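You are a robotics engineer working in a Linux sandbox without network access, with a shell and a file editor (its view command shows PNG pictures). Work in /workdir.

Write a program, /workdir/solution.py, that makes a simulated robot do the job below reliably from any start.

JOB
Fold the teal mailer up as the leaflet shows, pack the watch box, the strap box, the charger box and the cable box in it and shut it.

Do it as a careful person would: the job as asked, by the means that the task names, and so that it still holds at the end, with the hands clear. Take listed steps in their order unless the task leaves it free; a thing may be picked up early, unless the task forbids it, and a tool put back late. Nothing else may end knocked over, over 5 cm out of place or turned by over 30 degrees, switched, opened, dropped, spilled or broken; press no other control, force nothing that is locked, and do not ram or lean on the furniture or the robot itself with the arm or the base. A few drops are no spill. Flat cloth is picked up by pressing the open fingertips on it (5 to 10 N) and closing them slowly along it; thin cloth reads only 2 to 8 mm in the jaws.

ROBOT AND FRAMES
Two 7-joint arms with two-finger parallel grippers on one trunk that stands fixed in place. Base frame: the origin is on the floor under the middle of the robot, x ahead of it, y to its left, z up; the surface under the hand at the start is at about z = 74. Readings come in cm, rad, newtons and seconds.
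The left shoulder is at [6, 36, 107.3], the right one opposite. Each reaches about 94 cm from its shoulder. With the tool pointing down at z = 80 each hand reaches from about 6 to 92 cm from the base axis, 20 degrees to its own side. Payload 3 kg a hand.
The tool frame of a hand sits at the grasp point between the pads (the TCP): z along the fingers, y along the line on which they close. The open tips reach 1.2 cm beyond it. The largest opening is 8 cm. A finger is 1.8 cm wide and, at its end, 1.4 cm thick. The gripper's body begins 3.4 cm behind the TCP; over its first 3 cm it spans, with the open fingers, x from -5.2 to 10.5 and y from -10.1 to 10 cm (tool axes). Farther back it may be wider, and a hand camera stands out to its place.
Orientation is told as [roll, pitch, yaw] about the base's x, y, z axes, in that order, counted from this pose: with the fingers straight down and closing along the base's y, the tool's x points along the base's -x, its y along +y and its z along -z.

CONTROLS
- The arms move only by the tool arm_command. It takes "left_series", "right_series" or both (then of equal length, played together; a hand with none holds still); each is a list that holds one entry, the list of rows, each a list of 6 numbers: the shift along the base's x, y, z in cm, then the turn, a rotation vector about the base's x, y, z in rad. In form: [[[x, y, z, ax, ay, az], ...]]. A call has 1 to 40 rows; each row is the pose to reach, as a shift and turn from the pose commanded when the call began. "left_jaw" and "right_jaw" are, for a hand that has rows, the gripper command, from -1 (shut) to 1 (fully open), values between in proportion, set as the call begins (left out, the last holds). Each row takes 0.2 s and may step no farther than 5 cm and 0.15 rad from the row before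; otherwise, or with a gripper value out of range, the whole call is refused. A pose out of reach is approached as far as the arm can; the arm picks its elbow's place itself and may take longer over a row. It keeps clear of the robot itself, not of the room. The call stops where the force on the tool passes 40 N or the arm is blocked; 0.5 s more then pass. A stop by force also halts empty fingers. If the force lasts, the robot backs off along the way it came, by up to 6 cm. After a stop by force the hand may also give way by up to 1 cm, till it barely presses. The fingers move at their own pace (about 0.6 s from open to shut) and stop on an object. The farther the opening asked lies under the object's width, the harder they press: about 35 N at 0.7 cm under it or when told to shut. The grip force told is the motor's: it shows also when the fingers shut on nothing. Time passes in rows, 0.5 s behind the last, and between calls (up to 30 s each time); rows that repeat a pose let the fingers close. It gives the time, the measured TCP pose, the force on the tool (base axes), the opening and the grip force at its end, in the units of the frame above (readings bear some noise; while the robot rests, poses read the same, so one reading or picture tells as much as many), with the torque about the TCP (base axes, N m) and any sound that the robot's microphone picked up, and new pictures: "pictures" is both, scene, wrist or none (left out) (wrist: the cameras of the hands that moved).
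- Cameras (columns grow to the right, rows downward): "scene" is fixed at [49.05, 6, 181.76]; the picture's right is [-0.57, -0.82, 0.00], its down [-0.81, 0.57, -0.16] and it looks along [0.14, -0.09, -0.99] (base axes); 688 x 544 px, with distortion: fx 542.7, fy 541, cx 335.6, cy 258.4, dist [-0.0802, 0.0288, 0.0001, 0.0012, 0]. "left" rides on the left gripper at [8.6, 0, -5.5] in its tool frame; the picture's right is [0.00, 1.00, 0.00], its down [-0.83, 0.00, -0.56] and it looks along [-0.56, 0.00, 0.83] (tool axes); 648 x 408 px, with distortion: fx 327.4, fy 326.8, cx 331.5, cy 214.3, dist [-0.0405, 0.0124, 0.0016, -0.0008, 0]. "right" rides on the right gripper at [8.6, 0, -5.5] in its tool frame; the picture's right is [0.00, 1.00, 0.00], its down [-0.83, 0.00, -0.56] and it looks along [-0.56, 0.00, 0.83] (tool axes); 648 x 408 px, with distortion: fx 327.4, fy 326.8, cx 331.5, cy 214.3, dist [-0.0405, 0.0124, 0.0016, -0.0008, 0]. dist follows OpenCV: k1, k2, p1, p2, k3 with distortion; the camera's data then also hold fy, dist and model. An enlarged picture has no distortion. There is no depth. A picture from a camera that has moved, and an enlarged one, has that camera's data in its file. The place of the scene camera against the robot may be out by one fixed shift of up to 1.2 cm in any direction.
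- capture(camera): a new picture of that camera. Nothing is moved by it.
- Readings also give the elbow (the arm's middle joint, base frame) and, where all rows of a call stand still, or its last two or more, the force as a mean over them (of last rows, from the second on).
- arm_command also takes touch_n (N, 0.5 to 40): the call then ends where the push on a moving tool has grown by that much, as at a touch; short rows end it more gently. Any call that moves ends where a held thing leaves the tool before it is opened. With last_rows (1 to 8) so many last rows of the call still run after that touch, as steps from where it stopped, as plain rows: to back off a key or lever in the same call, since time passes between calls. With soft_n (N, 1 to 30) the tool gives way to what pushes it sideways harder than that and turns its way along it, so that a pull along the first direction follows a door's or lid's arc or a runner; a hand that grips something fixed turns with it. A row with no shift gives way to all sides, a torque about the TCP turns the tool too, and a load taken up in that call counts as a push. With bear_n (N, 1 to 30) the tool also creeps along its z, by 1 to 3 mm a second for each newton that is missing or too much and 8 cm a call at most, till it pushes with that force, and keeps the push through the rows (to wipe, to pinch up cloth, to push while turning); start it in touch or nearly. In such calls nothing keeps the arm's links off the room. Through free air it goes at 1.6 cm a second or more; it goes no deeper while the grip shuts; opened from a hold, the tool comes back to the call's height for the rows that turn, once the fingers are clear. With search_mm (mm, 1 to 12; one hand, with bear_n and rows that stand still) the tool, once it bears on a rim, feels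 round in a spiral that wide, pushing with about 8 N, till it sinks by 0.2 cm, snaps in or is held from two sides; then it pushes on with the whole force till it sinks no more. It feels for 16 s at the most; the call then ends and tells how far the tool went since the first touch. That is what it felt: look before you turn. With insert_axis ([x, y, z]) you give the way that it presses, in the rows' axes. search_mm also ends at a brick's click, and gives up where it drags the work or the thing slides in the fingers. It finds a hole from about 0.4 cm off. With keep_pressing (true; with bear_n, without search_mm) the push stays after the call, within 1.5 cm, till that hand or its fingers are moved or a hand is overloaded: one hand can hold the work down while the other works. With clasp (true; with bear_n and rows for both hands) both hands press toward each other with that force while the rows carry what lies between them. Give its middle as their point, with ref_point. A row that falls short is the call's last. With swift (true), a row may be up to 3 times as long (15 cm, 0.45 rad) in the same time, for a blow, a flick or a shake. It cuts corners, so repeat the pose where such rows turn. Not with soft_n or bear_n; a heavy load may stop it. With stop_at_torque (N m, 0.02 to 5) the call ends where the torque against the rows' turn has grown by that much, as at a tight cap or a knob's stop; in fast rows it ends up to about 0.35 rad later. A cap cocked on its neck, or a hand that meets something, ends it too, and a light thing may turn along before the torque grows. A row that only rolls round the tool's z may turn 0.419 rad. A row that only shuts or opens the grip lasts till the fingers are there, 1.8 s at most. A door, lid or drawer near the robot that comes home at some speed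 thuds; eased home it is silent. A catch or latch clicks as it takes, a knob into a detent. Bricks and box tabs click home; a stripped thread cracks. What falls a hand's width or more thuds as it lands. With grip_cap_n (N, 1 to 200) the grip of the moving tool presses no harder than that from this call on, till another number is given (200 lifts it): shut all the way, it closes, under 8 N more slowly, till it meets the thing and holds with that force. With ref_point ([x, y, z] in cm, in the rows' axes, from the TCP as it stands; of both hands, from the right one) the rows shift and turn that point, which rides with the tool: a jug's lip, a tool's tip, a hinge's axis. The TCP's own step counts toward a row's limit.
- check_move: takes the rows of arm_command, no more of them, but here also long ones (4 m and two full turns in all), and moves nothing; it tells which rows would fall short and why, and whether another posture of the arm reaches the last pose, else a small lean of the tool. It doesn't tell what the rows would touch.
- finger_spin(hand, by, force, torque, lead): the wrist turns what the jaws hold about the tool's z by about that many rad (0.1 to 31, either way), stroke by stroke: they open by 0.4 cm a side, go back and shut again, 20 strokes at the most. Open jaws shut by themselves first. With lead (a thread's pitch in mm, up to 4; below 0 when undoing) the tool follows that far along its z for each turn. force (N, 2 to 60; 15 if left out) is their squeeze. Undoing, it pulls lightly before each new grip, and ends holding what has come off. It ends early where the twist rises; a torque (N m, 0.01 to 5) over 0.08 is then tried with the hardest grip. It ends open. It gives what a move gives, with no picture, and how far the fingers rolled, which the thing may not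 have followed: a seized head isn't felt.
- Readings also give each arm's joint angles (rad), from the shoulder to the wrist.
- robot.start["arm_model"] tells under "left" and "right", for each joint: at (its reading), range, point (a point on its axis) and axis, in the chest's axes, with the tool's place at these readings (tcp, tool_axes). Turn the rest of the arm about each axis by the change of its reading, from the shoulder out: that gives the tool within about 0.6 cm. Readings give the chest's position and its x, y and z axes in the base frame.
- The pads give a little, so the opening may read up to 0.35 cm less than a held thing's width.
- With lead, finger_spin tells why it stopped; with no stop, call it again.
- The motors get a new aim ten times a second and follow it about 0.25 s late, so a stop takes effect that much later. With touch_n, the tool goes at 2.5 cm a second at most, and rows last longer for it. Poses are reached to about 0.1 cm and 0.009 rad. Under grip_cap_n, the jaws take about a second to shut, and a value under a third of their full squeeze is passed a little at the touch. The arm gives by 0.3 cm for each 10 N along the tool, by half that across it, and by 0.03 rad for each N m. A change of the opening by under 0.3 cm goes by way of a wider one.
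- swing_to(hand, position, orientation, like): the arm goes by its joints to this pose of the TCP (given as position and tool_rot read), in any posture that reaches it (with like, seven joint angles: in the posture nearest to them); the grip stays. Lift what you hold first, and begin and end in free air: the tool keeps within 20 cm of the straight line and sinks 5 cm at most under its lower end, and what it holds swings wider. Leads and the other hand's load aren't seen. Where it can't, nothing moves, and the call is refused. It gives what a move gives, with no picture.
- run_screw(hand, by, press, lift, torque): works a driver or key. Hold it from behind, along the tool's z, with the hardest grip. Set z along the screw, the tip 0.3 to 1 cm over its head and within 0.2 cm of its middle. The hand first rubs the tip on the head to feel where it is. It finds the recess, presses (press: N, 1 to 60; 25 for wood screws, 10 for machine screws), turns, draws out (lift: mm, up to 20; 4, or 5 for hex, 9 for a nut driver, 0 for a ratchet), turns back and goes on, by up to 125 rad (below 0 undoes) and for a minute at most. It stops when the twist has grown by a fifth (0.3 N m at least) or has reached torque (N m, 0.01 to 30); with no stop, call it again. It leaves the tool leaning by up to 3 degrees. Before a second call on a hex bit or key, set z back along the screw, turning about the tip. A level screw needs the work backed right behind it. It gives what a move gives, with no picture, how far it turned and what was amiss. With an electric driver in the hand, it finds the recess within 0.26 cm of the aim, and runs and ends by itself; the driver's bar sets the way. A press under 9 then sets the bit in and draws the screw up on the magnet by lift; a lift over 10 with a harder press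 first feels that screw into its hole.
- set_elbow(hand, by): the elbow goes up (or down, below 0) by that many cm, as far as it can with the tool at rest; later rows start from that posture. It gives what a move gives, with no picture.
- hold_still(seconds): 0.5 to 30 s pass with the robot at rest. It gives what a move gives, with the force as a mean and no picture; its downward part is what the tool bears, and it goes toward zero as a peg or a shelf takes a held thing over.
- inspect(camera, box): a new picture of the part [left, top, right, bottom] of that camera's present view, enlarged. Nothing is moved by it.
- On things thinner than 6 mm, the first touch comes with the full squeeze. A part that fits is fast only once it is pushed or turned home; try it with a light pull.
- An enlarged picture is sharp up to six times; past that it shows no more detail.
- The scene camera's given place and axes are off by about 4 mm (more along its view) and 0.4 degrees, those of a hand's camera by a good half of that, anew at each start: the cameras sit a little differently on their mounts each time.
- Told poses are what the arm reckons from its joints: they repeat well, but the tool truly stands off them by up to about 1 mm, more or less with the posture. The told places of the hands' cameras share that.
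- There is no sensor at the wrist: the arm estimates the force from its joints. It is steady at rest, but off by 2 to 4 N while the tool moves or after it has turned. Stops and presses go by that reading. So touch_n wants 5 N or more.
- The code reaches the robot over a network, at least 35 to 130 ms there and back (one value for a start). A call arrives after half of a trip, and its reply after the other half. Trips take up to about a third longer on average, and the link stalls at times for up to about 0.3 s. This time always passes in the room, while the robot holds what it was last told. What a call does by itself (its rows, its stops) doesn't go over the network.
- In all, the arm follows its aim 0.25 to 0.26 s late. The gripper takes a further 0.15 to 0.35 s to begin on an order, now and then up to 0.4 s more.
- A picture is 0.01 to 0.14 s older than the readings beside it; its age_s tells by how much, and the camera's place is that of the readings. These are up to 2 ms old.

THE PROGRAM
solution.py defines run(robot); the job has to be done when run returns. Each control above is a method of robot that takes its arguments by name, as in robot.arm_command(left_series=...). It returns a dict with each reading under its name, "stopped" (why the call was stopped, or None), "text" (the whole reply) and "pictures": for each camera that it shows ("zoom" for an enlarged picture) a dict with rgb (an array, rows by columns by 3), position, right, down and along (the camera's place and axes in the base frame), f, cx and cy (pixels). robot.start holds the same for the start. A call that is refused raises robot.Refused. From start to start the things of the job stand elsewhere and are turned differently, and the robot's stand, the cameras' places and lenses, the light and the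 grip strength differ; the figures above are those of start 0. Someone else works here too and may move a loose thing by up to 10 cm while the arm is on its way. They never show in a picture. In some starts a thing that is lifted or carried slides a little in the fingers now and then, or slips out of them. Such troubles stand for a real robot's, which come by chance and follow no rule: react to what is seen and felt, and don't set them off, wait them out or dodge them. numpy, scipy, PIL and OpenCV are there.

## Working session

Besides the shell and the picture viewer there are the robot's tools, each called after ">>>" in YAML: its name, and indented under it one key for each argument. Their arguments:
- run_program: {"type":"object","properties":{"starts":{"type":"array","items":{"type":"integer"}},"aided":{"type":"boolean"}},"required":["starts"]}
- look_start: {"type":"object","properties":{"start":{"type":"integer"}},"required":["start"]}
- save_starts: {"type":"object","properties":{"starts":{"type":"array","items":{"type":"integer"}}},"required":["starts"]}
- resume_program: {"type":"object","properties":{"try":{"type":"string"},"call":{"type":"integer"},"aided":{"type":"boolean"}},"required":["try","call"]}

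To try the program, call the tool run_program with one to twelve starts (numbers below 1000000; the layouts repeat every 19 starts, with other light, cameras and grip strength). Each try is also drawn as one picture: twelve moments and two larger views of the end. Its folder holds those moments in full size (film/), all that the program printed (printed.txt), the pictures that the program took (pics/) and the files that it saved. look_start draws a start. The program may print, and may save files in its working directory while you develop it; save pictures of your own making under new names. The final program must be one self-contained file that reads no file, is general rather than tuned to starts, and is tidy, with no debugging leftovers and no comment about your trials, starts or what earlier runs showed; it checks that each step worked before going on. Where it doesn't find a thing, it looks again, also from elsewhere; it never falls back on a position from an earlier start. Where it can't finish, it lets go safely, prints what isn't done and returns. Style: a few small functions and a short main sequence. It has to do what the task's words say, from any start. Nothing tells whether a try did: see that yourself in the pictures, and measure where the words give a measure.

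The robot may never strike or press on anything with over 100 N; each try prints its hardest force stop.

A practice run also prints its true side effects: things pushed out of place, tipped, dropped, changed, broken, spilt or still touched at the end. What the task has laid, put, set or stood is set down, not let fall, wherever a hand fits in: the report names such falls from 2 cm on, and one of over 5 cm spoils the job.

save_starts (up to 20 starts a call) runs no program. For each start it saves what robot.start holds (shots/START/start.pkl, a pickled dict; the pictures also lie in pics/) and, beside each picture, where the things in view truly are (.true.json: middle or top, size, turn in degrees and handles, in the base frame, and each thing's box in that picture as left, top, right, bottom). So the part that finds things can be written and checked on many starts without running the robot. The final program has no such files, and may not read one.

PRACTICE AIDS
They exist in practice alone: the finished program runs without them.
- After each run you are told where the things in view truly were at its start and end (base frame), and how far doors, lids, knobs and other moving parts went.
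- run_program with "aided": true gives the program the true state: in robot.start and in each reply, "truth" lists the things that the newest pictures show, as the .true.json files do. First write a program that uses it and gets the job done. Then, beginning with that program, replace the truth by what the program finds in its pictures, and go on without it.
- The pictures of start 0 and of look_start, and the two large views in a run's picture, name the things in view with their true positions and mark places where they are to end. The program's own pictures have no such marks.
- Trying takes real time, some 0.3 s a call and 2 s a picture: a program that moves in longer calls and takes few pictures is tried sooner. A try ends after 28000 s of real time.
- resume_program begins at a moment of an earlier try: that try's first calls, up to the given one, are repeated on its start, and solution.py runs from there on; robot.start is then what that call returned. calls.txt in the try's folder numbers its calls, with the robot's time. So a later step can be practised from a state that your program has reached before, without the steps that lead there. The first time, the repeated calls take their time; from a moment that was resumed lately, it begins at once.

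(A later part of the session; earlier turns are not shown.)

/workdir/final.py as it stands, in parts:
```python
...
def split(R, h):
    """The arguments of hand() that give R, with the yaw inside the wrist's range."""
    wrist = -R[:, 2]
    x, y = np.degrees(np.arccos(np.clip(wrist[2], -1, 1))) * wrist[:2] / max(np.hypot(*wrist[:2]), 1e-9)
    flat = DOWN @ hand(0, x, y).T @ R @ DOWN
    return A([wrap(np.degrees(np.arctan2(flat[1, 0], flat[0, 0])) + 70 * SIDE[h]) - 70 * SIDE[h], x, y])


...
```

View /workdir/view/a.png

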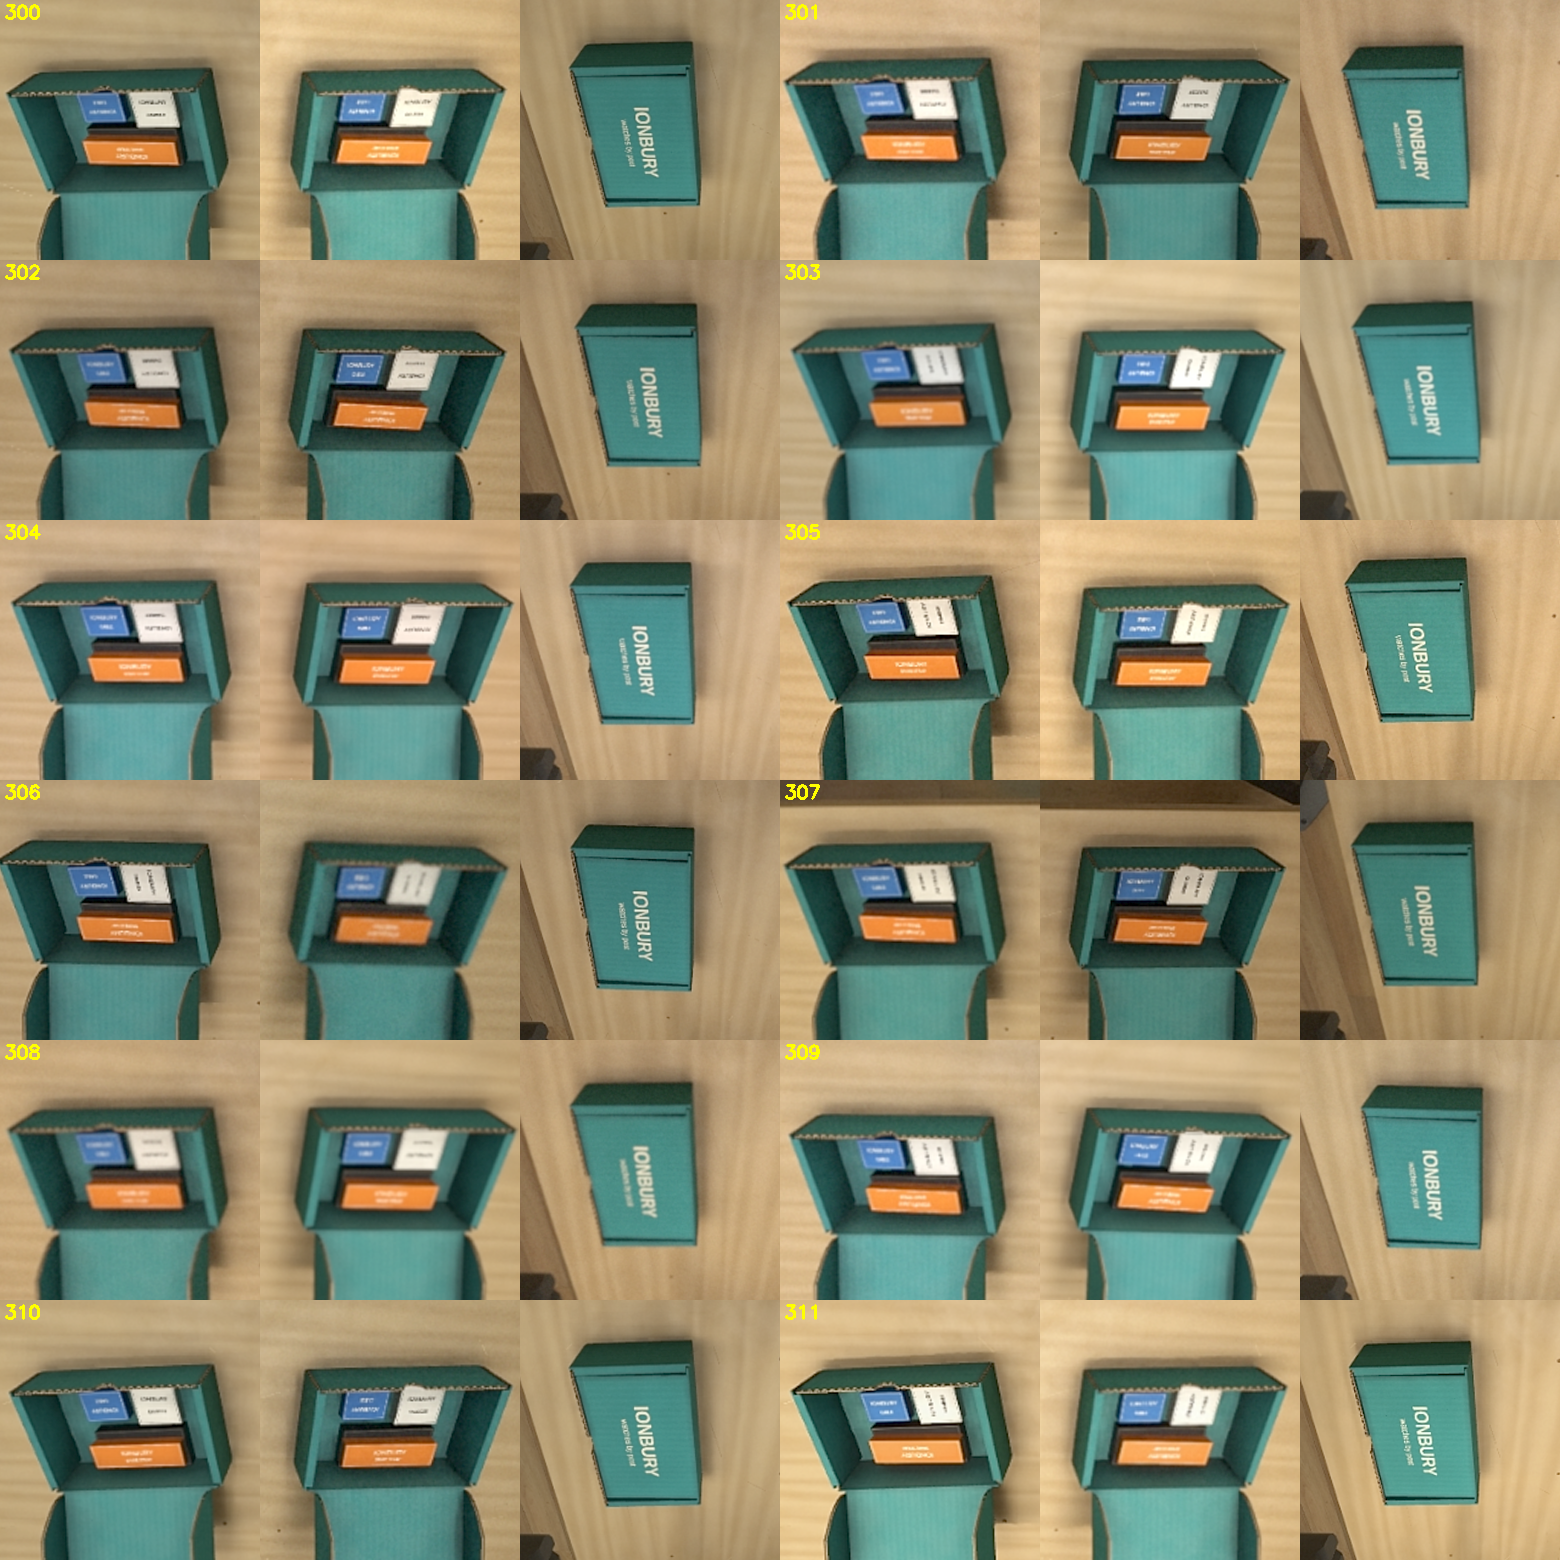

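View /workdir/view/b.png

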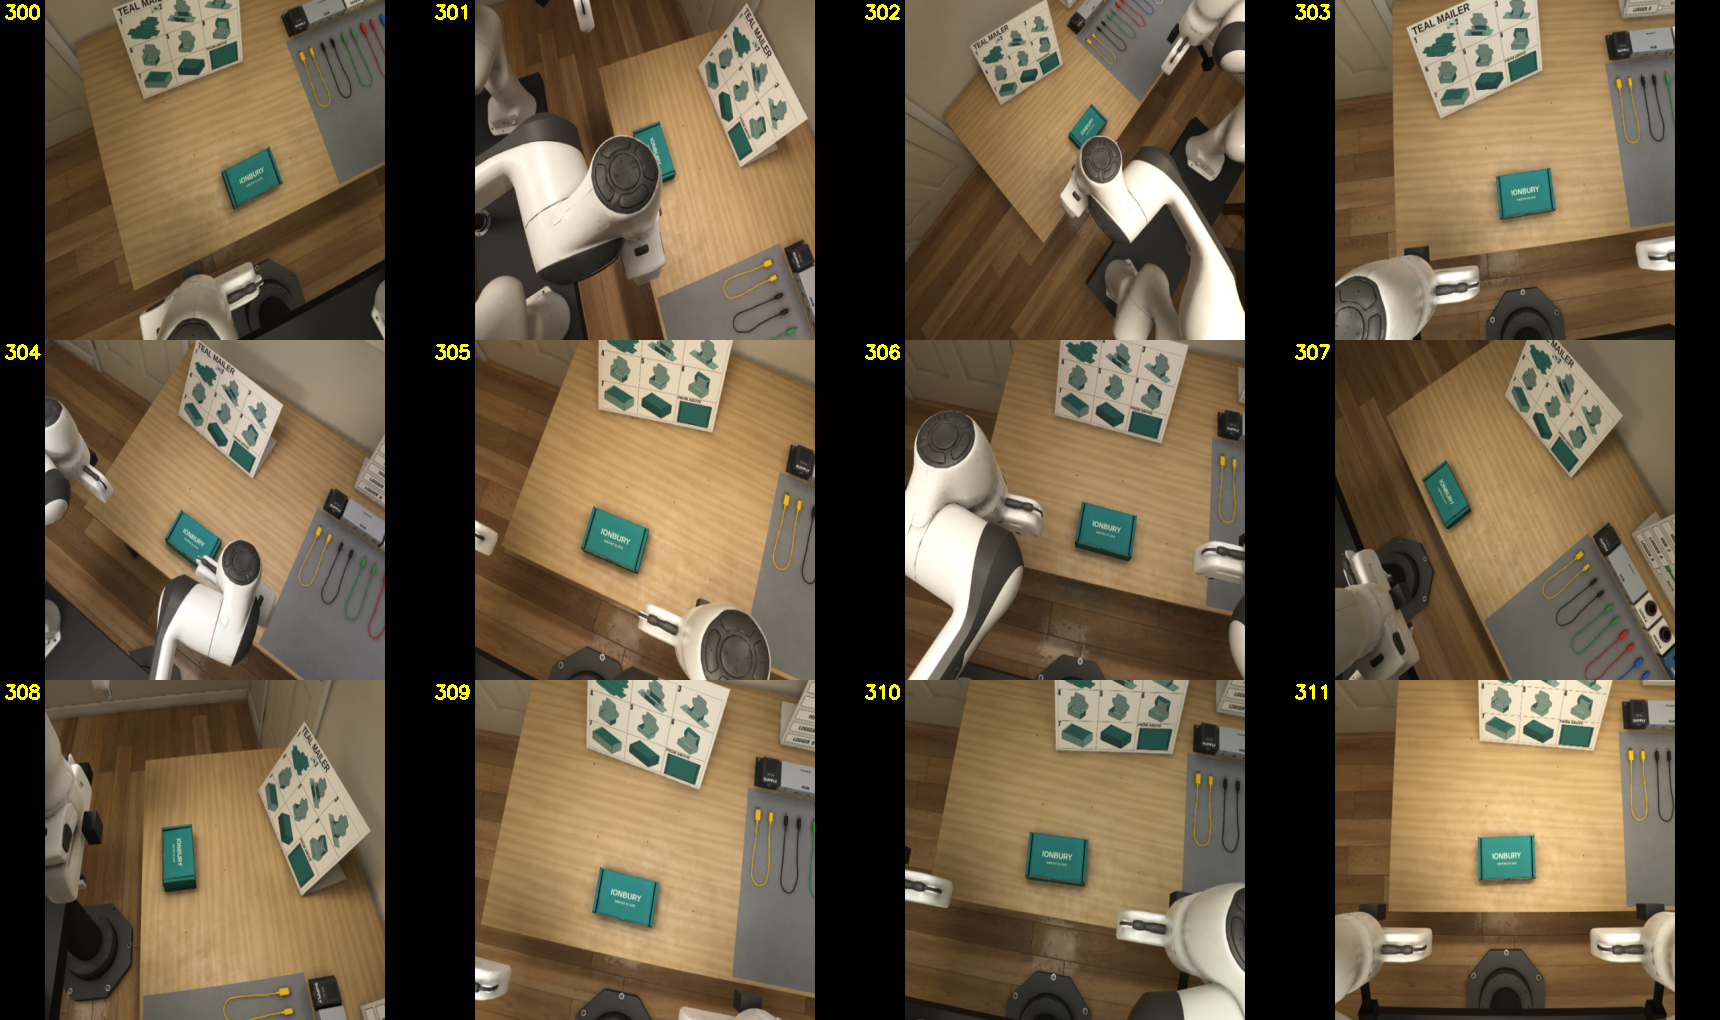

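```bash
cd /workdir; cmp solution.py runs/067_start302/solution.py && echo same; ls runs/067_start302/pics/*.png | xargs -n1 basename | tr '\n' ' '; grep -c . runs/067_start302/calls.txt; grep -n capture runs/067_start302/calls.txt | cut -d: -f2 | awk '{printf "%s@%s ", $1, $2}'
```

```text
same
000_left.png 000_right.png 000_scene.png 002_left.png 003_right.png 004_left.png 005_right.png 008_left.png 023_left.png 024_right.png 027_right.png 041_left.png 042_right.png 045_right.png 054_left.png 055_right.png 058_right.png 072_left.png 073_right.png 084_left.png 085_right.png 097_left.png 098_right.png 108_left.png 109_right.png 119_left.png 120_right.png 131_left.png 132_right.png 134_left.png 135_right.png 138_left.png 139_right.png 153_left.png 154_right.png 157_left.png 158_right.png 173_left.png 174_right.png 179_left.png 180_right.png 197_left.png 198_right.png 200_left.png 201_right.png 224_left.png 225_right.png 227_left.png 228_right.png 250_left.png 251_right.png 253_left.png 254_right.png 293_left.png 294_right.png 296_left.png 297_right.png 325_left.png 326_right.png 328_left.png 329_right.png 345_left.png 346_right.png 348_left.png 349_right.png 365_left.png 366_right.png 368_left.png 369_right.png 387_left.png 388_right.png 391_left.png 392_right.png 395_left.png 407_left.png 408_right.png 410_left.png 421_left.png 422_right.png 424_left.png 432_left.png 433_right.png 435_left.png 448_left.png 449_right.png 454_left.png 455_right.png 457_right.png 470_left.png 471_right.png 473_right.png 485_left.png 486_right.png 502_left.png 503_right.png 505_left.png 506_right.png 451
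2@2.9 3@3.1 4@3.3 5@3.4 7@10.6 18@33.3 19@33.4 21@39.1 32@60.8 33@60.9 35@67.3 42@82.3 43@82.5 45@88.8 56@110.4 57@110.5 65@137.7 66@137.8 75@164.3 76@164.5 84@189.3 85@189.4 93@216.8 94@216.9 103@239.2 104@239.4 106@245.4 107@245.6 109@250.2 110@250.3 122@284.0 123@284.2 126@290.9 127@291.0 140@330.9 141@331.1 145@339.5 146@339.7 161@387.3 162@387.5 164@392.1 165@392.3 185@459.1 186@459.3 188@463.9 189@464.0 208@528.5 209@528.7 211@533.2 212@533.4 248@624.0 249@624.2 251@628.8 252@628.9 278@690.6 279@690.8 281@695.3 282@695.5 297@738.0 298@738.1 300@742.7 301@742.9 316@789.9 317@790.1 319@794.7 320@794.8 337@839.9 338@840.1 341@846.2 342@846.3 344@852.0 356@879.4 357@879.6 359@886.1 369@909.0 370@909.1 372@915.2 380@930.8 381@931.0 383@937.2 395@962.4 396@962.5 401@981.3 402@981.5 404@986.6 416@1012.9 417@1013.0 419@1018.8 431@1044.5 432@1044.7 447@1090.0 448@1090.2 450@1094.7 451@1094.9 
```

>>> run_program:
  starts: [312,313,314,315,316,317,318]
  aided: false

```text
start 312: the program ran to its end; ended at 890 s after 376 calls; force stops 0; side effects: none; picture: runs/068_start312/film.png
truly, at the start (base frame, cm): teal mailer middle [60.5, 3.0, 74.1], turned -90.0 degrees; watch box middle [56.1, 33.7, 74.9], turned 141.0 degrees; teal mailer inside top [60.9, 3.0, 74.3], turned -90.0 degrees; strap box middle [71.6, 31.5, 74.8], turned 23.0 degrees; charger box middle [58.0, -28.3, 74.9], turned 108.0 degrees; cable box middle [74.6, -17.4, 74.8], turned -106.0 degrees; teal mailer right inner wall middle [60.5, -15.6, 74.1], turned to 0.0 degrees (shut 90.0, open 0.0); teal mailer right wall top middle [60.5, -12.5, 74.1], turned to 0.0 degrees (shut 90.0, open 0.0); teal mailer left inner wall middle [60.5, 21.7, 74.1], turned to 0.0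 degrees (shut 90.0, open 0.0); teal mailer left front ear middle [52.1, 14.5, 74.1], turned to -0.0 degrees (shut 90.0, open 0.0); teal mailer left wall top middle [60.5, 18.5, 74.1], turned to 0.0 degrees (shut 90.0, open 0.0); teal mailer right outer wall middle [60.5, -9.2, 74.1], turned to -0.0 degrees (shut 90.0, open 0.0); teal mailer right back ear middle [68.9, -8.5, 74.1], turned to 0.0 degrees (shut 90.0, open 0.0); teal mailer left outer wall middle [60.5, 15.3, 74.1], turned to -0.0 degrees (shut 90.0, open 0.0); teal mailer right lid wing middle [77.5, -7.3, 74.1], turned to 0.0 degrees (shut 90.0, open 0.0); teal mailer right front ear middle [52.1, -8.5, 74.1], turned to -0.0 degrees (shut 90.0, open 0.0)
truly, at the end (base frame, cm): teal mailer middle [59.1, 0.0, 74.1], turned -89.0 degrees
truly, parts that move: teal mailer right inner wall turns from 90 (shut) to 0 (open) degrees: 0 at the start, 0 to 108.3 on the way, 90.7 at the end; teal mailer right wall top turns from 90 (shut) to 0 (open) degrees: 0 at the start, -0.1 to 91.4 on the way, 88.6 at the end; teal mailer left inner wall turns from 90 (shut) to 0 (open) degrees: 0 at the start, 0 to 110.6 on the way, 91 at the end; teal mailer left front ear turns from 90 (shut) to 0 (open) degrees: -0 at the start, -7.1 to 145.4 on the way, 89.5 at the end; teal mailer left wall top turns from 90 (shut) to 0 (open) degrees: 0 at the start, -0.4 to 88.7 on the way, 88.3 at the end; teal mailer right outer wall turns from 90 (shut) to 0 (open) degrees: -0 at the start, -0 to 90.5 on the way, 89.5 at the end; teal mailer right back ear turns from 90 (shut) to 0 (open) degrees: 0 at the start, -20.9 to 124.1 on the way, 89.5 at the end; teal mailer left outer wall turns from 90 (shut) to 0 (open)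 degrees: -0 at the start, -0.7 to 90.5 on the way, 89.5 at the end
park: the charger box was not gripped

start 313: the program ran to its end; ended at 931 s after 375 calls; force stops 0; side effects: none; picture: runs/068_start313/film.png
truly, at the start (base frame, cm): teal mailer middle [74.4, 6.3, 74.1], turned 91.0 degrees; watch box middle [56.8, 37.7, 74.9], turned -68.0 degrees; teal mailer inside top [74.0, 6.3, 74.3], turned 91.0 degrees; strap box middle [75.1, 35.1, 74.8], turned -146.0 degrees; charger box middle [83.8, -20.7, 74.9], turned -105.0 degrees; cable box middle [74.6, -24.4, 74.8], turned -108.0 degrees; teal mailer right lid wing middle [57.2, 16.4, 74.1], turned to 0.0 degrees (shut 90.0, open 0.0); teal mailer right back ear middle [65.8, 17.7, 74.1], turned to 0.0 degrees (shut 90.0, open 0.0); teal mailer right inner wall middle [74.2, 25.0, 74.1], turned to 0.0 degrees (shut 90.0, open 0.0); teal mailer right wall top middle [74.2, 21.8, 74.1], turned to 0.0 degrees (shut 90.0, open 0.0); teal mailer right outer wall middle [74.2, 18.5, 74.1], turned to -0.0 degrees (shut 90.0, open 0.0); teal mailer left lid wing middle [57.5, -4.3, 74.1], turned to 0.0 degrees (shut 90.0, open 0.0); teal mailer left back ear middle [66.2, -5.3, 74.1], turned to 0.0 degrees (shut 90.0, open 0.0); teal mailer left inner wall middle [74.7, -12.4, 74.1], turned to 0.0 degrees (shut 90.0, open 0.0); teal mailer left wall top middle [74.6, -9.2, 74.1], turned to 0.0 degrees (shut 90.0, open 0.0); teal mailer lid middle [57.5, 6.0, 74.1], turned to -0.0 degrees (shut 90.0, open 0.0)
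truly, at the end (base frame, cm): teal mailer middle [58.0, -0.2, 74.1], turned -90.0 degrees; watch box middle [60.9, -0.3, 75.2], turned -90.0 degrees; teal mailer inside top [58.4, -0.2, 74.3], turned -90.0 degrees; strap box middle [60.9, 0.0, 76.9], turned 90.0 degrees; charger box middle [89.2, -35.1, 74.9], turned -90.0 degrees; cable box middle [74.6, -24.4, 74.8], turned -108.0 degrees
truly, parts that move: teal mailer right lid wing turns from 90 (shut) to 0 (open) degrees: 0 at the start, 0 to 165.7 on the way, 94.2 at the end; teal mailer right back ear turns from 90 (shut) to 0 (open) degrees: 0 at the start, -23.3 to 125.6 on the way, 89.5 at the end; teal mailer right inner wall turns from 90 (shut) to 0 (open) degrees: 0 at the start, 0 to 109.4 on the way, 90.6 at the end; teal mailer right wall top turns from 90 (shut) to 0 (open) degrees: 0 at the start, -0.1 to 92.5 on the way, 88.7 at the end; teal mailer right outer wall turns from 90 (shut) to 0 (open) degrees: -0 at the start, -0.1 to 90.5 on the way, 89.5 at the end; teal mailer left lid wing turns from 90 (shut) to 0 (open) degrees: 0 at the start, 0 to 166.9 on the way, 97.1 at the end; teal mailer left back ear turns from 90 (shut) to 0 (open) degrees: 0 at the start, -23.3 to 125.7 on the way, 89.5 at the end; teal mailer left inner wall turns from 90 (shut) to 0 (open) degrees: 0 at the start, 0 to 110.7 on the way, 91.9 at the end
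pack: the watch box was not gripped
pack: the charger box was not gripped
pack: a place was out of reach
pack: a place was out of reach
pack: a place was out of reach
Stopped, as pack charger box did not work. Not done: packing the charger box, packing the cable box, shutting the mailer.

start 314: the program ran to its end; ended at 911 s after 380 calls; force stops 1, the hardest at 43 N; side effects: none; picture: runs/068_start314/film.png
truly, at the start (base frame, cm): teal mailer middle [60.7, 5.1, 74.1], turned -95.0 degrees; watch box middle [78.6, 26.4, 74.9], turned 131.0 degrees; teal mailer inside top [61.1, 5.1, 74.3], turned -95.0 degrees; strap box middle [53.7, 38.2, 74.8], turned -109.0 degrees; charger box middle [50.7, -26.7, 74.9], turned 164.0 degrees; cable box middle [63.7, -27.5, 74.8], turned -93.0 degrees; teal mailer left inner wall middle [62.4, 23.7, 74.1], turned to 0.0 degrees (shut 90.0, open 0.0); teal mailer left wall top middle [62.1, 20.5, 74.1], turned to 0.0 degrees (shut 90.0, open 0.0); teal mailer left outer wall middle [61.8, 17.3, 74.1], turned to -0.0 degrees (shut 90.0, open 0.0); teal mailer left front ear middle [53.4, 17.3, 74.1], turned to -0.0 degrees (shut 90.0, open 0.0); teal mailer left back ear middle [70.1, 15.7, 74.1], turned to 0.0 degrees (shut 90.0, open 0.0); teal mailer right inner wall middle [58.9, -13.5, 74.1], turned to 0.0 degrees (shut 90.0, open 0.0); teal mailer right wall top middle [59.2, -10.3, 74.1], turned to 0.0 degrees (shut 90.0, open 0.0); teal mailer right front ear middle [51.2, -5.5, 74.1], turned to -0.0 degrees (shut 90.0, open 0.0); teal mailer right outer wall middle [59.5, -7.1, 74.1], turned to -0.0 degrees (shut 90.0, open 0.0); teal mailer front wall middle [52.2, 5.9, 74.1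], turned to 0.0 degrees (shut 90.0, open 0.0)
truly, at the end (base frame, cm): 
truly, parts that move: teal mailer left inner wall turns from 90 (shut) to 0 (open) degrees: 0 at the start, 0 to 110 on the way, 84.2 at the end; teal mailer left wall top turns from 90 (shut) to 0 (open) degrees: 0 at the start, -0.5 to 95.1 on the way, 95 at the end; teal mailer left outer wall turns from 90 (shut) to 0 (open) degrees: -0 at the start, -0.8 to 90.5 on the way, 89.5 at the end; teal mailer left front ear turns from 90 (shut) to 0 (open) degrees: -0 at the start, -7.2 to 147.6 on the way, 89.5 at the end; teal mailer left back ear turns from 90 (shut) to 0 (open) degrees: 0 at the start, -23.7 to 128.6 on the way, 89.5 at the end; teal mailer right inner wall turns from 90 (shut) to 0 (open) degrees: 0 at the start, 0 to 107.1 on the way, 90.4 at the end; teal mailer right wall top turns from 90 (shut) to 0 (open) degrees: 0 at the start, -0.1 to 92 on the way, 88.9 at the end; teal mailer right front ear turns from 90 (shut) to 0 (open) degrees: -0 at the start, -7.2 to 146.5 on the way, 89.5 at the end
fold_side: a move was stopped (stopped in row 5 (left hand): the force on the tool passed its limit at 43 N (the readings are from after the stop); the commanded pose is now the measured one)

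start 315: the program ran to its end; ended at 915 s after 384 calls; force stops 0; side effects: none; picture: runs/068_start315/film.png
truly, at the start (base frame, cm): teal mailer middle [60.6, -3.8, 74.1], turned -85.0 degrees; watch box middle [49.1, 21.8, 74.9], turned -119.0 degrees; teal mailer inside top [61.0, -3.8, 74.3], turned -85.0 degrees; strap box middle [77.3, 16.3, 74.8], turned -17.0 degrees; charger box middle [60.9, -34.8, 74.9], turned 137.0 degrees; cable box middle [49.3, -33.8, 74.8], turned -21.0 degrees; teal mailer right inner wall middle [62.3, -22.4, 74.1], turned to 0.0 degrees (shut 90.0, open 0.0); teal mailer right front ear middle [53.3, -16.0, 74.1], turned to -0.0 degrees (shut 90.0, open 0.0); teal mailer right wall top middle [62.0, -19.2, 74.1], turned to 0.0 degrees (shut 90.0, open 0.0); teal mailer right outer wall middle [61.7, -16.0, 74.1], turned to -0.0 degrees (shut 90.0, open 0.0); teal mailer right back ear middle [70.0, -14.5, 74.1], turned to 0.0 degrees (shut 90.0, open 0.0); teal mailer left inner wall middle [58.9, 14.8, 74.1], turned to 0.0 degrees (shut 90.0, open 0.0); teal mailer front wall middle [52.1, -4.6, 74.1], turned to 0.0 degrees (shut 90.0, open 0.0); teal mailer left wall top middle [59.2, 11.6, 74.1], turned to 0.0 degrees (shut 90.0, open 0.0); teal mailer left outer wall middle [59.5, 8.4, 74.1], turned to -0.0 degrees (shut 90.0, open 0.0); teal mailer left front ear middle [51.2, 6.9, 74.1], turned to -0.0 degrees (shut 90.0, open 0.0)
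truly, at the end (base frame, cm): 
truly, parts that move: teal mailer right inner wall turns from 90 (shut) to 0 (open) degrees: 0 at the start, 0 to 108.7 on the way, 90.3 at the end; teal mailer right front ear turns from 90 (shut) to 0 (open) degrees: -0 at the start, -4.2 to 145.4 on the way, 89.5 at the end; teal mailer right wall top turns from 90 (shut) to 0 (open) degrees: 0 at the start, -0.2 to 91.7 on the way, 89 at the end; teal mailer right outer wall turns from 90 (shut) to 0 (open) degrees: -0 at the start, -0 to 90.5 on the way, 89.5 at the end; teal mailer right back ear turns from 90 (shut) to 0 (open) degrees: 0 at the start, -21 to 124.9 on the way, 89.5 at the end; teal mailer left inner wall turns from 90 (shut) to 0 (open) degrees: 0 at the start, 0 to 110.2 on the way, 91.6 at the end; teal mailer front wall turns from 90 (shut) to 0 (open) degrees: 0 at the start, 0 to 136.8 on the way, 89.1 at the end; teal mailer left wall top turns from 90 (shut) to 0 (open) degrees: 0 at the start, -0.4 to 88.7 on the way, 87.7 at the end

start 316: the program ran to its end; ended at 819 s after 354 calls; force stops 0; side effects: none; picture: runs/068_start316/film.png
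truly, at the start (base frame, cm): teal mailer middle [55.6, -3.3, 74.1], turned -68.0 degrees; watch box middle [58.0, 34.9, 74.9], turned -92.0 degrees; teal mailer inside top [56.0, -3.2, 74.3], turned -68.0 degrees; strap box middle [71.5, 31.3, 74.8], turned 140.0 degrees; charger box middle [79.1, -22.1, 74.9], turned 34.0 degrees; cable box middle [62.6, -34.7, 74.8], turned -3.0 degrees; teal mailer left lid wing middle [67.4, 12.7, 74.1], turned to 0.0 degrees (shut 90.0, open 0.0); teal mailer left back ear middle [59.0, 10.5, 74.1], turned to 0.0 degrees (shut 90.0, open 0.0); teal mailer left inner wall middle [48.5, 13.9, 74.1], turned to 0.0 degrees (shut 90.0, open 0.0); teal mailer left wall top middle [49.7, 11.0, 74.1], turned to 0.0 degrees (shut 90.0, open 0.0); teal mailer left outer wall middle [50.9, 8.0, 74.1], turned to -0.0 degrees (shut 90.0, open 0.0); teal mailer lid middle [71.3, 3.2, 74.1], turned to -0.0 degrees (shut 90.0, open 0.0); teal mailer right front ear middle [52.3, -17.1, 74.1], turned to -0.0 degrees (shut 90.0, open 0.0); teal mailer back wall middle [63.5, 0.0, 74.1], turned to -0.0 degrees (shut 90.0, open 0.0); teal mailer tuck flap middle [78.7, 6.2, 74.1], turned to -0.0 degrees (shut 90.0, open 0.0); teal mailer left front ear middle [43.5, 4.1, 74.1], turned to -0.0 degrees (shut 90.0, open 0.0)
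truly, at the end (base frame, cm): teal mailer middle [58.4, 0.6, 74.1], turned -88.0 degrees; watch box middle [61.2, 0.4, 75.2], turned -87.0 degrees; teal mailer inside top [58.8, 0.6, 74.3], turned -88.0 degrees; strap box middle [61.1, 0.5, 76.9], turned 93.0 degrees; charger box middle [56.3, 3.3, 75.2], turned 2.0 degrees; cable box middle [56.4, -11.4, 74.8], turned -87.0 degrees
truly, parts that move: teal mailer left lid wing turns from 90 (shut) to 0 (open) degrees: 0 at the start, 0 to 166.9 on the way, 98.3 at the end; teal mailer left back ear turns from 90 (shut) to 0 (open) degrees: 0 at the start, -21.4 to 126 on the way, 89.4 at the end; teal mailer left inner wall turns from 90 (shut) to 0 (open) degrees: 0 at the start, 0 to 110.5 on the way, 91.7 at the end; teal mailer left wall top turns from 90 (shut) to 0 (open) degrees: 0 at the start, -0.5 to 88.4 on the way, 87.6 at the end; teal mailer left outer wall turns from 90 (shut) to 0 (open) degrees: -0 at the start, -0.8 to 90.5 on the way, 89.5 at the end; teal mailer lid turns from 90 (shut) to 0 (open) degrees: -0 at the start, -96.9 to 11.1 on the way, -54 at the end; teal mailer right front ear turns from 90 (shut) to 0 (open) degrees: -0 at the start, -5.5 to 144.7 on the way, 89.5 at the end; teal mailer back wall turns from 90 (shut) to 0 (open) degrees: -0 at the start, -0 to 145.6 on the way, 85.1 at the end
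pack: the cable box slipped
Stopped, as the cable box was not found. Not done: packing the cable box, shutting the mailer.

start 317: the program ran to its end; ended at 862 s after 361 calls; force stops 0; side effects: none; picture: runs/068_start317/film.png
truly, at the start (base frame, cm): teal mailer middle [60.5, -2.0, 74.1], turned -90.0 degrees; watch box middle [64.2, 32.9, 74.9], turned 147.0 degrees; teal mailer inside top [60.9, -2.0, 74.3], turned -90.0 degrees; strap box middle [76.7, 32.0, 74.8], turned 120.0 degrees; charger box middle [56.7, -39.5, 74.9], turned 136.0 degrees; cable box middle [77.9, -34.1, 74.8], turned -60.0 degrees; teal mailer right inner wall middle [60.5, -20.7, 74.1], turned to 0.0 degrees (shut 90.0, open 0.0); teal mailer right wall top middle [60.5, -17.5, 74.1], turned to 0.0 degrees (shut 90.0, open 0.0); teal mailer right outer wall middle [60.5, -14.3, 74.1], turned to -0.0 degrees (shut 90.0, open 0.0); teal mailer right front ear middle [52.1, -13.5, 74.1], turned to -0.0 degrees (shut 90.0, open 0.0); teal mailer right back ear middle [68.9, -13.5, 74.1], turned to 0.0 degrees (shut 90.0, open 0.0); teal mailer left inner wall middle [60.5, 16.7, 74.1], turned to 0.0 degrees (shut 90.0, open 0.0); teal mailer left wall top middle [60.5, 13.5, 74.1], turned to 0.0 degrees (shut 90.0, open 0.0); teal mailer left outer wall middle [60.5, 10.3, 74.1], turned to -0.0 degrees (shut 90.0, open 0.0); teal mailer left front ear middle [52.1, 9.5, 74.1], turned to -0.0 degrees (shut 90.0, open 0.0); teal mailer left back ear middle [68.9, 9.5, 74.1], turned to 0.0 degrees (shut 90.0, open 0.0)
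truly, at the end (base frame, cm): 
truly, parts that move: teal mailer right inner wall turns from 90 (shut) to 0 (open) degrees: 0 at the start, 0 to 108.9 on the way, 89.8 at the end; teal mailer right wall top turns from 90 (shut) to 0 (open) degrees: 0 at the start, -0.1 to 92.3 on the way, 89.5 at the end; teal mailer right outer wall turns from 90 (shut) to 0 (open) degrees: -0 at the start, -0 to 90.5 on the way, 89.5 at the end; teal mailer right front ear turns from 90 (shut) to 0 (open) degrees: -0 at the start, -6.7 to 146.8 on the way, 89.5 at the end; teal mailer right back ear turns from 90 (shut) to 0 (open) degrees: 0 at the start, -22.8 to 125.3 on the way, 89.5 at the end; teal mailer left inner wall turns from 90 (shut) to 0 (open) degrees: 0 at the start, 0 to 110.6 on the way, 91.8 at the end; teal mailer left wall top turns from 90 (shut) to 0 (open) degrees: 0 at the start, -0.4 to 88.3 on the way, 87.5 at the end; teal mailer left outer wall turns from 90 (shut) to 0 (open) degrees: -0 at the start, -0.8 to 90.5 on the way, 89.5 at the end
pack: the charger box slipped

start 318: the program ran to its end; ended at 885 s after 365 calls; force stops 0; side effects: none; picture: runs/068_start318/film.png
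truly, at the start (base frame, cm): teal mailer middle [60.5, 3.0, 74.1], turned -90.0 degrees; watch box middle [67.1, 38.5, 74.9], turned -37.0 degrees; teal mailer inside top [60.9, 3.0, 74.3], turned -90.0 degrees; strap box middle [76.8, 26.2, 74.8], turned -136.0 degrees; charger box middle [56.6, -24.1, 74.9], turned -111.0 degrees; cable box middle [78.9, -24.3, 74.8], turned 160.0 degrees; teal mailer right inner wall middle [60.5, -15.6, 74.1], turned to 0.0 degrees (shut 90.0, open 0.0); teal mailer right front ear middle [52.1, -8.5, 74.1], turned to -0.0 degrees (shut 90.0, open 0.0); teal mailer right wall top middle [60.5, -12.5, 74.1], turned to 0.0 degrees (shut 90.0, open 0.0); teal mailer left inner wall middle [60.5, 21.7, 74.1], turned to 0.0 degrees (shut 90.0, open 0.0); teal mailer left wall top middle [60.5, 18.5, 74.1], turned to 0.0 degrees (shut 90.0, open 0.0); teal mailer left outer wall middle [60.5, 15.3, 74.1], turned to -0.0 degrees (shut 90.0, open 0.0); teal mailer right outer wall middle [60.5, -9.2, 74.1], turned to -0.0 degrees (shut 90.0, open 0.0); teal mailer left front ear middle [52.1, 14.5, 74.1], turned to -0.0 degrees (shut 90.0, open 0.0); teal mailer left back ear middle [68.9, 14.5, 74.1], turned to 0.0 degrees (shut 90.0, open 0.0); teal mailer right back ear middle [68.9, -8.5, 74.1], turned to 0.0 degrees (shut 90.0, open 0.0)
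truly, at the end (base frame, cm): 
truly, parts that move: teal mailer right inner wall turns from 90 (shut) to 0 (open) degrees: 0 at the start, 0 to 109.7 on the way, 90.7 at the end; teal mailer right front ear turns from 90 (shut) to 0 (open) degrees: -0 at the start, -4.1 to 147.5 on the way, 89.5 at the end; teal mailer right wall top turns from 90 (shut) to 0 (open) degrees: 0 at the start, -0.1 to 91.4 on the way, 88.6 at the end; teal mailer left inner wall turns from 90 (shut) to 0 (open) degrees: 0 at the start, 0 to 110.9 on the way, 91.5 at the end; teal mailer left wall top turns from 90 (shut) to 0 (open) degrees: 0 at the start, -0.4 to 88.7 on the way, 87.7 at the end; teal mailer left outer wall turns from 90 (shut) to 0 (open) degrees: -0 at the start, -0.5 to 90.5 on the way, 89.5 at the end; teal mailer right outer wall turns from 90 (shut) to 0 (open) degrees: -0 at the start, -0 to 90.5 on the way, 89.5 at the end; teal mailer left front ear turns from 90 (shut) to 0 (open) degrees: -0 at the start, -4.1 to 145.8 on the way, 89.5 at the end
```

```bash
cd /workdir
for s in 313 316; do echo $s; ls runs/068_start$s/pics/*.png | xargs -n1 basename | tr '\n' ' ' | sed 's/.png//g; s/_left/L/g; s/_right/R/g'; echo; grep capture runs/068_start$s/calls.txt | tail -24 | awk '{printf "%s@%s ", $1, $2}'; echo; done; cat lk.py; cat mont.py
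```

```text
313
000L 000R 000_scene 002L 003R 004L 005R 008R 022L 023R 034L 035R 047L 048R 059L 060R 071L 072R 083L 084R 087L 088R 090L 091R 106L 107R 111L 112R 127L 128R 133L 134R 152L 153R 155L 156R 180L 181R 183L 184R 206L 207R 209L 210R 247L 248R 250L 251R 279L 280R 282L 283R 299L 300R 302L 303R 320L 321R 323L 324R 342L 343R 345L 346R 348L 356L 357R 359L 371L 372R 374L 387L 388R 394L 395R 398R 404L 405R 409L 410R 417L 418R 423L 424R 
297@764.5 298@764.6 300@769.2 301@769.4 303@775.4 310@790.2 311@790.4 313@795.9 325@822.3 326@822.4 328@828.0 340@856.2 341@856.3 347@876.5 348@876.6 350@882.5 356@896.2 357@896.4 361@909.2 362@909.4 369@921.3 370@921.4 374@930.7 375@930.9 
316
000L 000R 000_scene 002L 003R 004L 005R 008R 022L 023R 034L 035R 047L 048R 051L 052R 054L 055R 071L 072R 076L 077R 094L 095R 099L 100R 119L 120R 123L 124R 148L 149R 151L 152R 175L 176R 178L 179R 221L 222R 224L 225R 253L 254R 257L 258R 274L 275R 277L 278R 294L 295R 297L 298R 317L 318R 320L 321R 323L 337L 338R 340L 352L 353R 359L 360R 362R 376L 377R 379R 387L 388R 390L 391R 394L 395R 398L 399R 401L 402R 
276@664.4 277@664.5 279@671.0 292@697.8 293@697.9 295@702.8 307@728.0 308@728.1 313@746.5 314@746.6 316@752.0 329@779.6 330@779.7 332@785.8 340@803.8 341@803.8 343@807.3 344@807.4 347@812.2 348@812.3 350@815.6 351@815.7 353@819.0 354@819.1 
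import sys,pickle,glob; sys.path.insert(0,'/workdir')
from final import *
def load(run,k):
    d=pickle.load(open(glob.glob(f'/workdir/runs/{run}/look{int(k):02d}.pkl')[0],'rb'))
    import re; e,l=map(float,(re.findall(r'edge=([\d.]+) left=([\d.]+)',open(glob.glob(f'/workdir/runs/{run}/log.txt')[0]).read()) or [(44,52)])[0]); d['table']=(GRID[...,0]>e)&(GRID[...,1]<l)
    d['V']=[View(h,{**p,'rgb':cv2.imdecode(p['rgb'],1)},t,d['table']) for h,p,t in d['views']]
    return d
def draw(v,name,values,box=None,zoom=1,masks=True):
    col,row,_=v.pixels(GRID); im=cv2.remap(v.picture['rgb'][:,:,::-1].copy(),col,row,cv2.INTER_LINEAR); im[~v.seen]//=3
    th,rest=v.sort(name)
    im=cv2.resize(im,None,fx=zoom,fy=zoom,interpolation=cv2.INTER_LINEAR)
    if masks:
        for m,c in ((th,(0,255,255)),(v.seen&~th&~rest,(255,0,255))):
            cs,_=cv2.findContours(cv2.resize(np.uint8(m),None,fx=zoom,fy=zoom,interpolation=cv2.INTER_NEAREST),cv2.RETR_LIST,cv2.CHAIN_APPROX_NONE); cv2.drawContours(im,cs,-1,c,1)
    if values:
        for f in outlines(v,name,values): cv2.polylines(im,[np.int32((cell(f)[:,::-1]+.5)*zoom*16-8)],True,(0,0,255),1,cv2.LINE_AA,4)
    if box:
        a,b=np.int32(cell(A([box[0],box[2]]))*zoom),np.int32(cell(A([box[1],box[3]]))*zoom); im=im[max(a[0],0):b[0],max(a[1],0):b[1]]
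    return np.ascontiguousarray(im[::-1,::-1])
def grid(ims,cols):
    ims=ims+[ims[0]*0]*(-len(ims)%cols); cv2.imwrite('/workdir/view/a.png',np.vstack([np.hstack(ims[i:i+cols]) for i in range(0,len(ims),cols)]))
import sys,cv2,glob,numpy as np,os
# usage: mont.py run cols width pattern...
run=sorted(glob.glob('runs/*'))[-1] if sys.argv[1]=='last' else glob.glob('runs/%s*'%sys.argv[1])[0]
cols=int(sys.argv[2]); W=int(sys.argv[3])
fs=[]
for p in sys.argv[4:]: fs+=sorted(glob.glob(os.path.join(run,p)))
fs=[f for f in fs if not os.path.basename(f).startswith('000_')]
ims=[]
for f in fs:
    im=cv2.imread(f); im=cv2.resize(im,(W,int(im.shape[0]*W/im.shape[1])),interpolation=cv2.INTER_AREA)
    cv2.putText(im,os.path.basename(f)[:-4],(4,16),0,.55,(0,255,255),2); ims.append(im)
rows=[]
for i in range(0,len(ims),cols):
    r=ims[i:i+cols]; H=max(x.shape[0] for x in r)
    r=[np.pad(x,((0,H-x.shape[0]),(0,0),(0,0))) for x in r]
    while len(r)<cols: r.append(np.zeros_like(r[0]))
    rows.append(np.hstack(r))
cv2.imwrite('view/a.png',np.vstack(rows)); print(len(ims))
```

```bash
cd /workdir; python3 - <<'E'
import cv2,numpy as np
L=[('313',n) for n in '005_right 008_right 023_right 388_right 398_right 405_right'.split()]+[('316',n) for n in '379_right 387_left 388_right 391_right 395_right 399_right'.split()]
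ims=[]
for s,n in L:
    im=cv2.resize(cv2.imread(f'runs/068_start{s}/pics/{n}.png'),(540,340),interpolation=cv2.INTER_AREA); cv2.putText(im,s+' '+n,(4,16),0,.55,(0,255,255),2); ims.append(im)
cv2.imwrite('view/a.png',np.vstack([np.hstack(ims[i:i+3]) for i in range(0,12,3)]))
E
```

```text
(no output)
```

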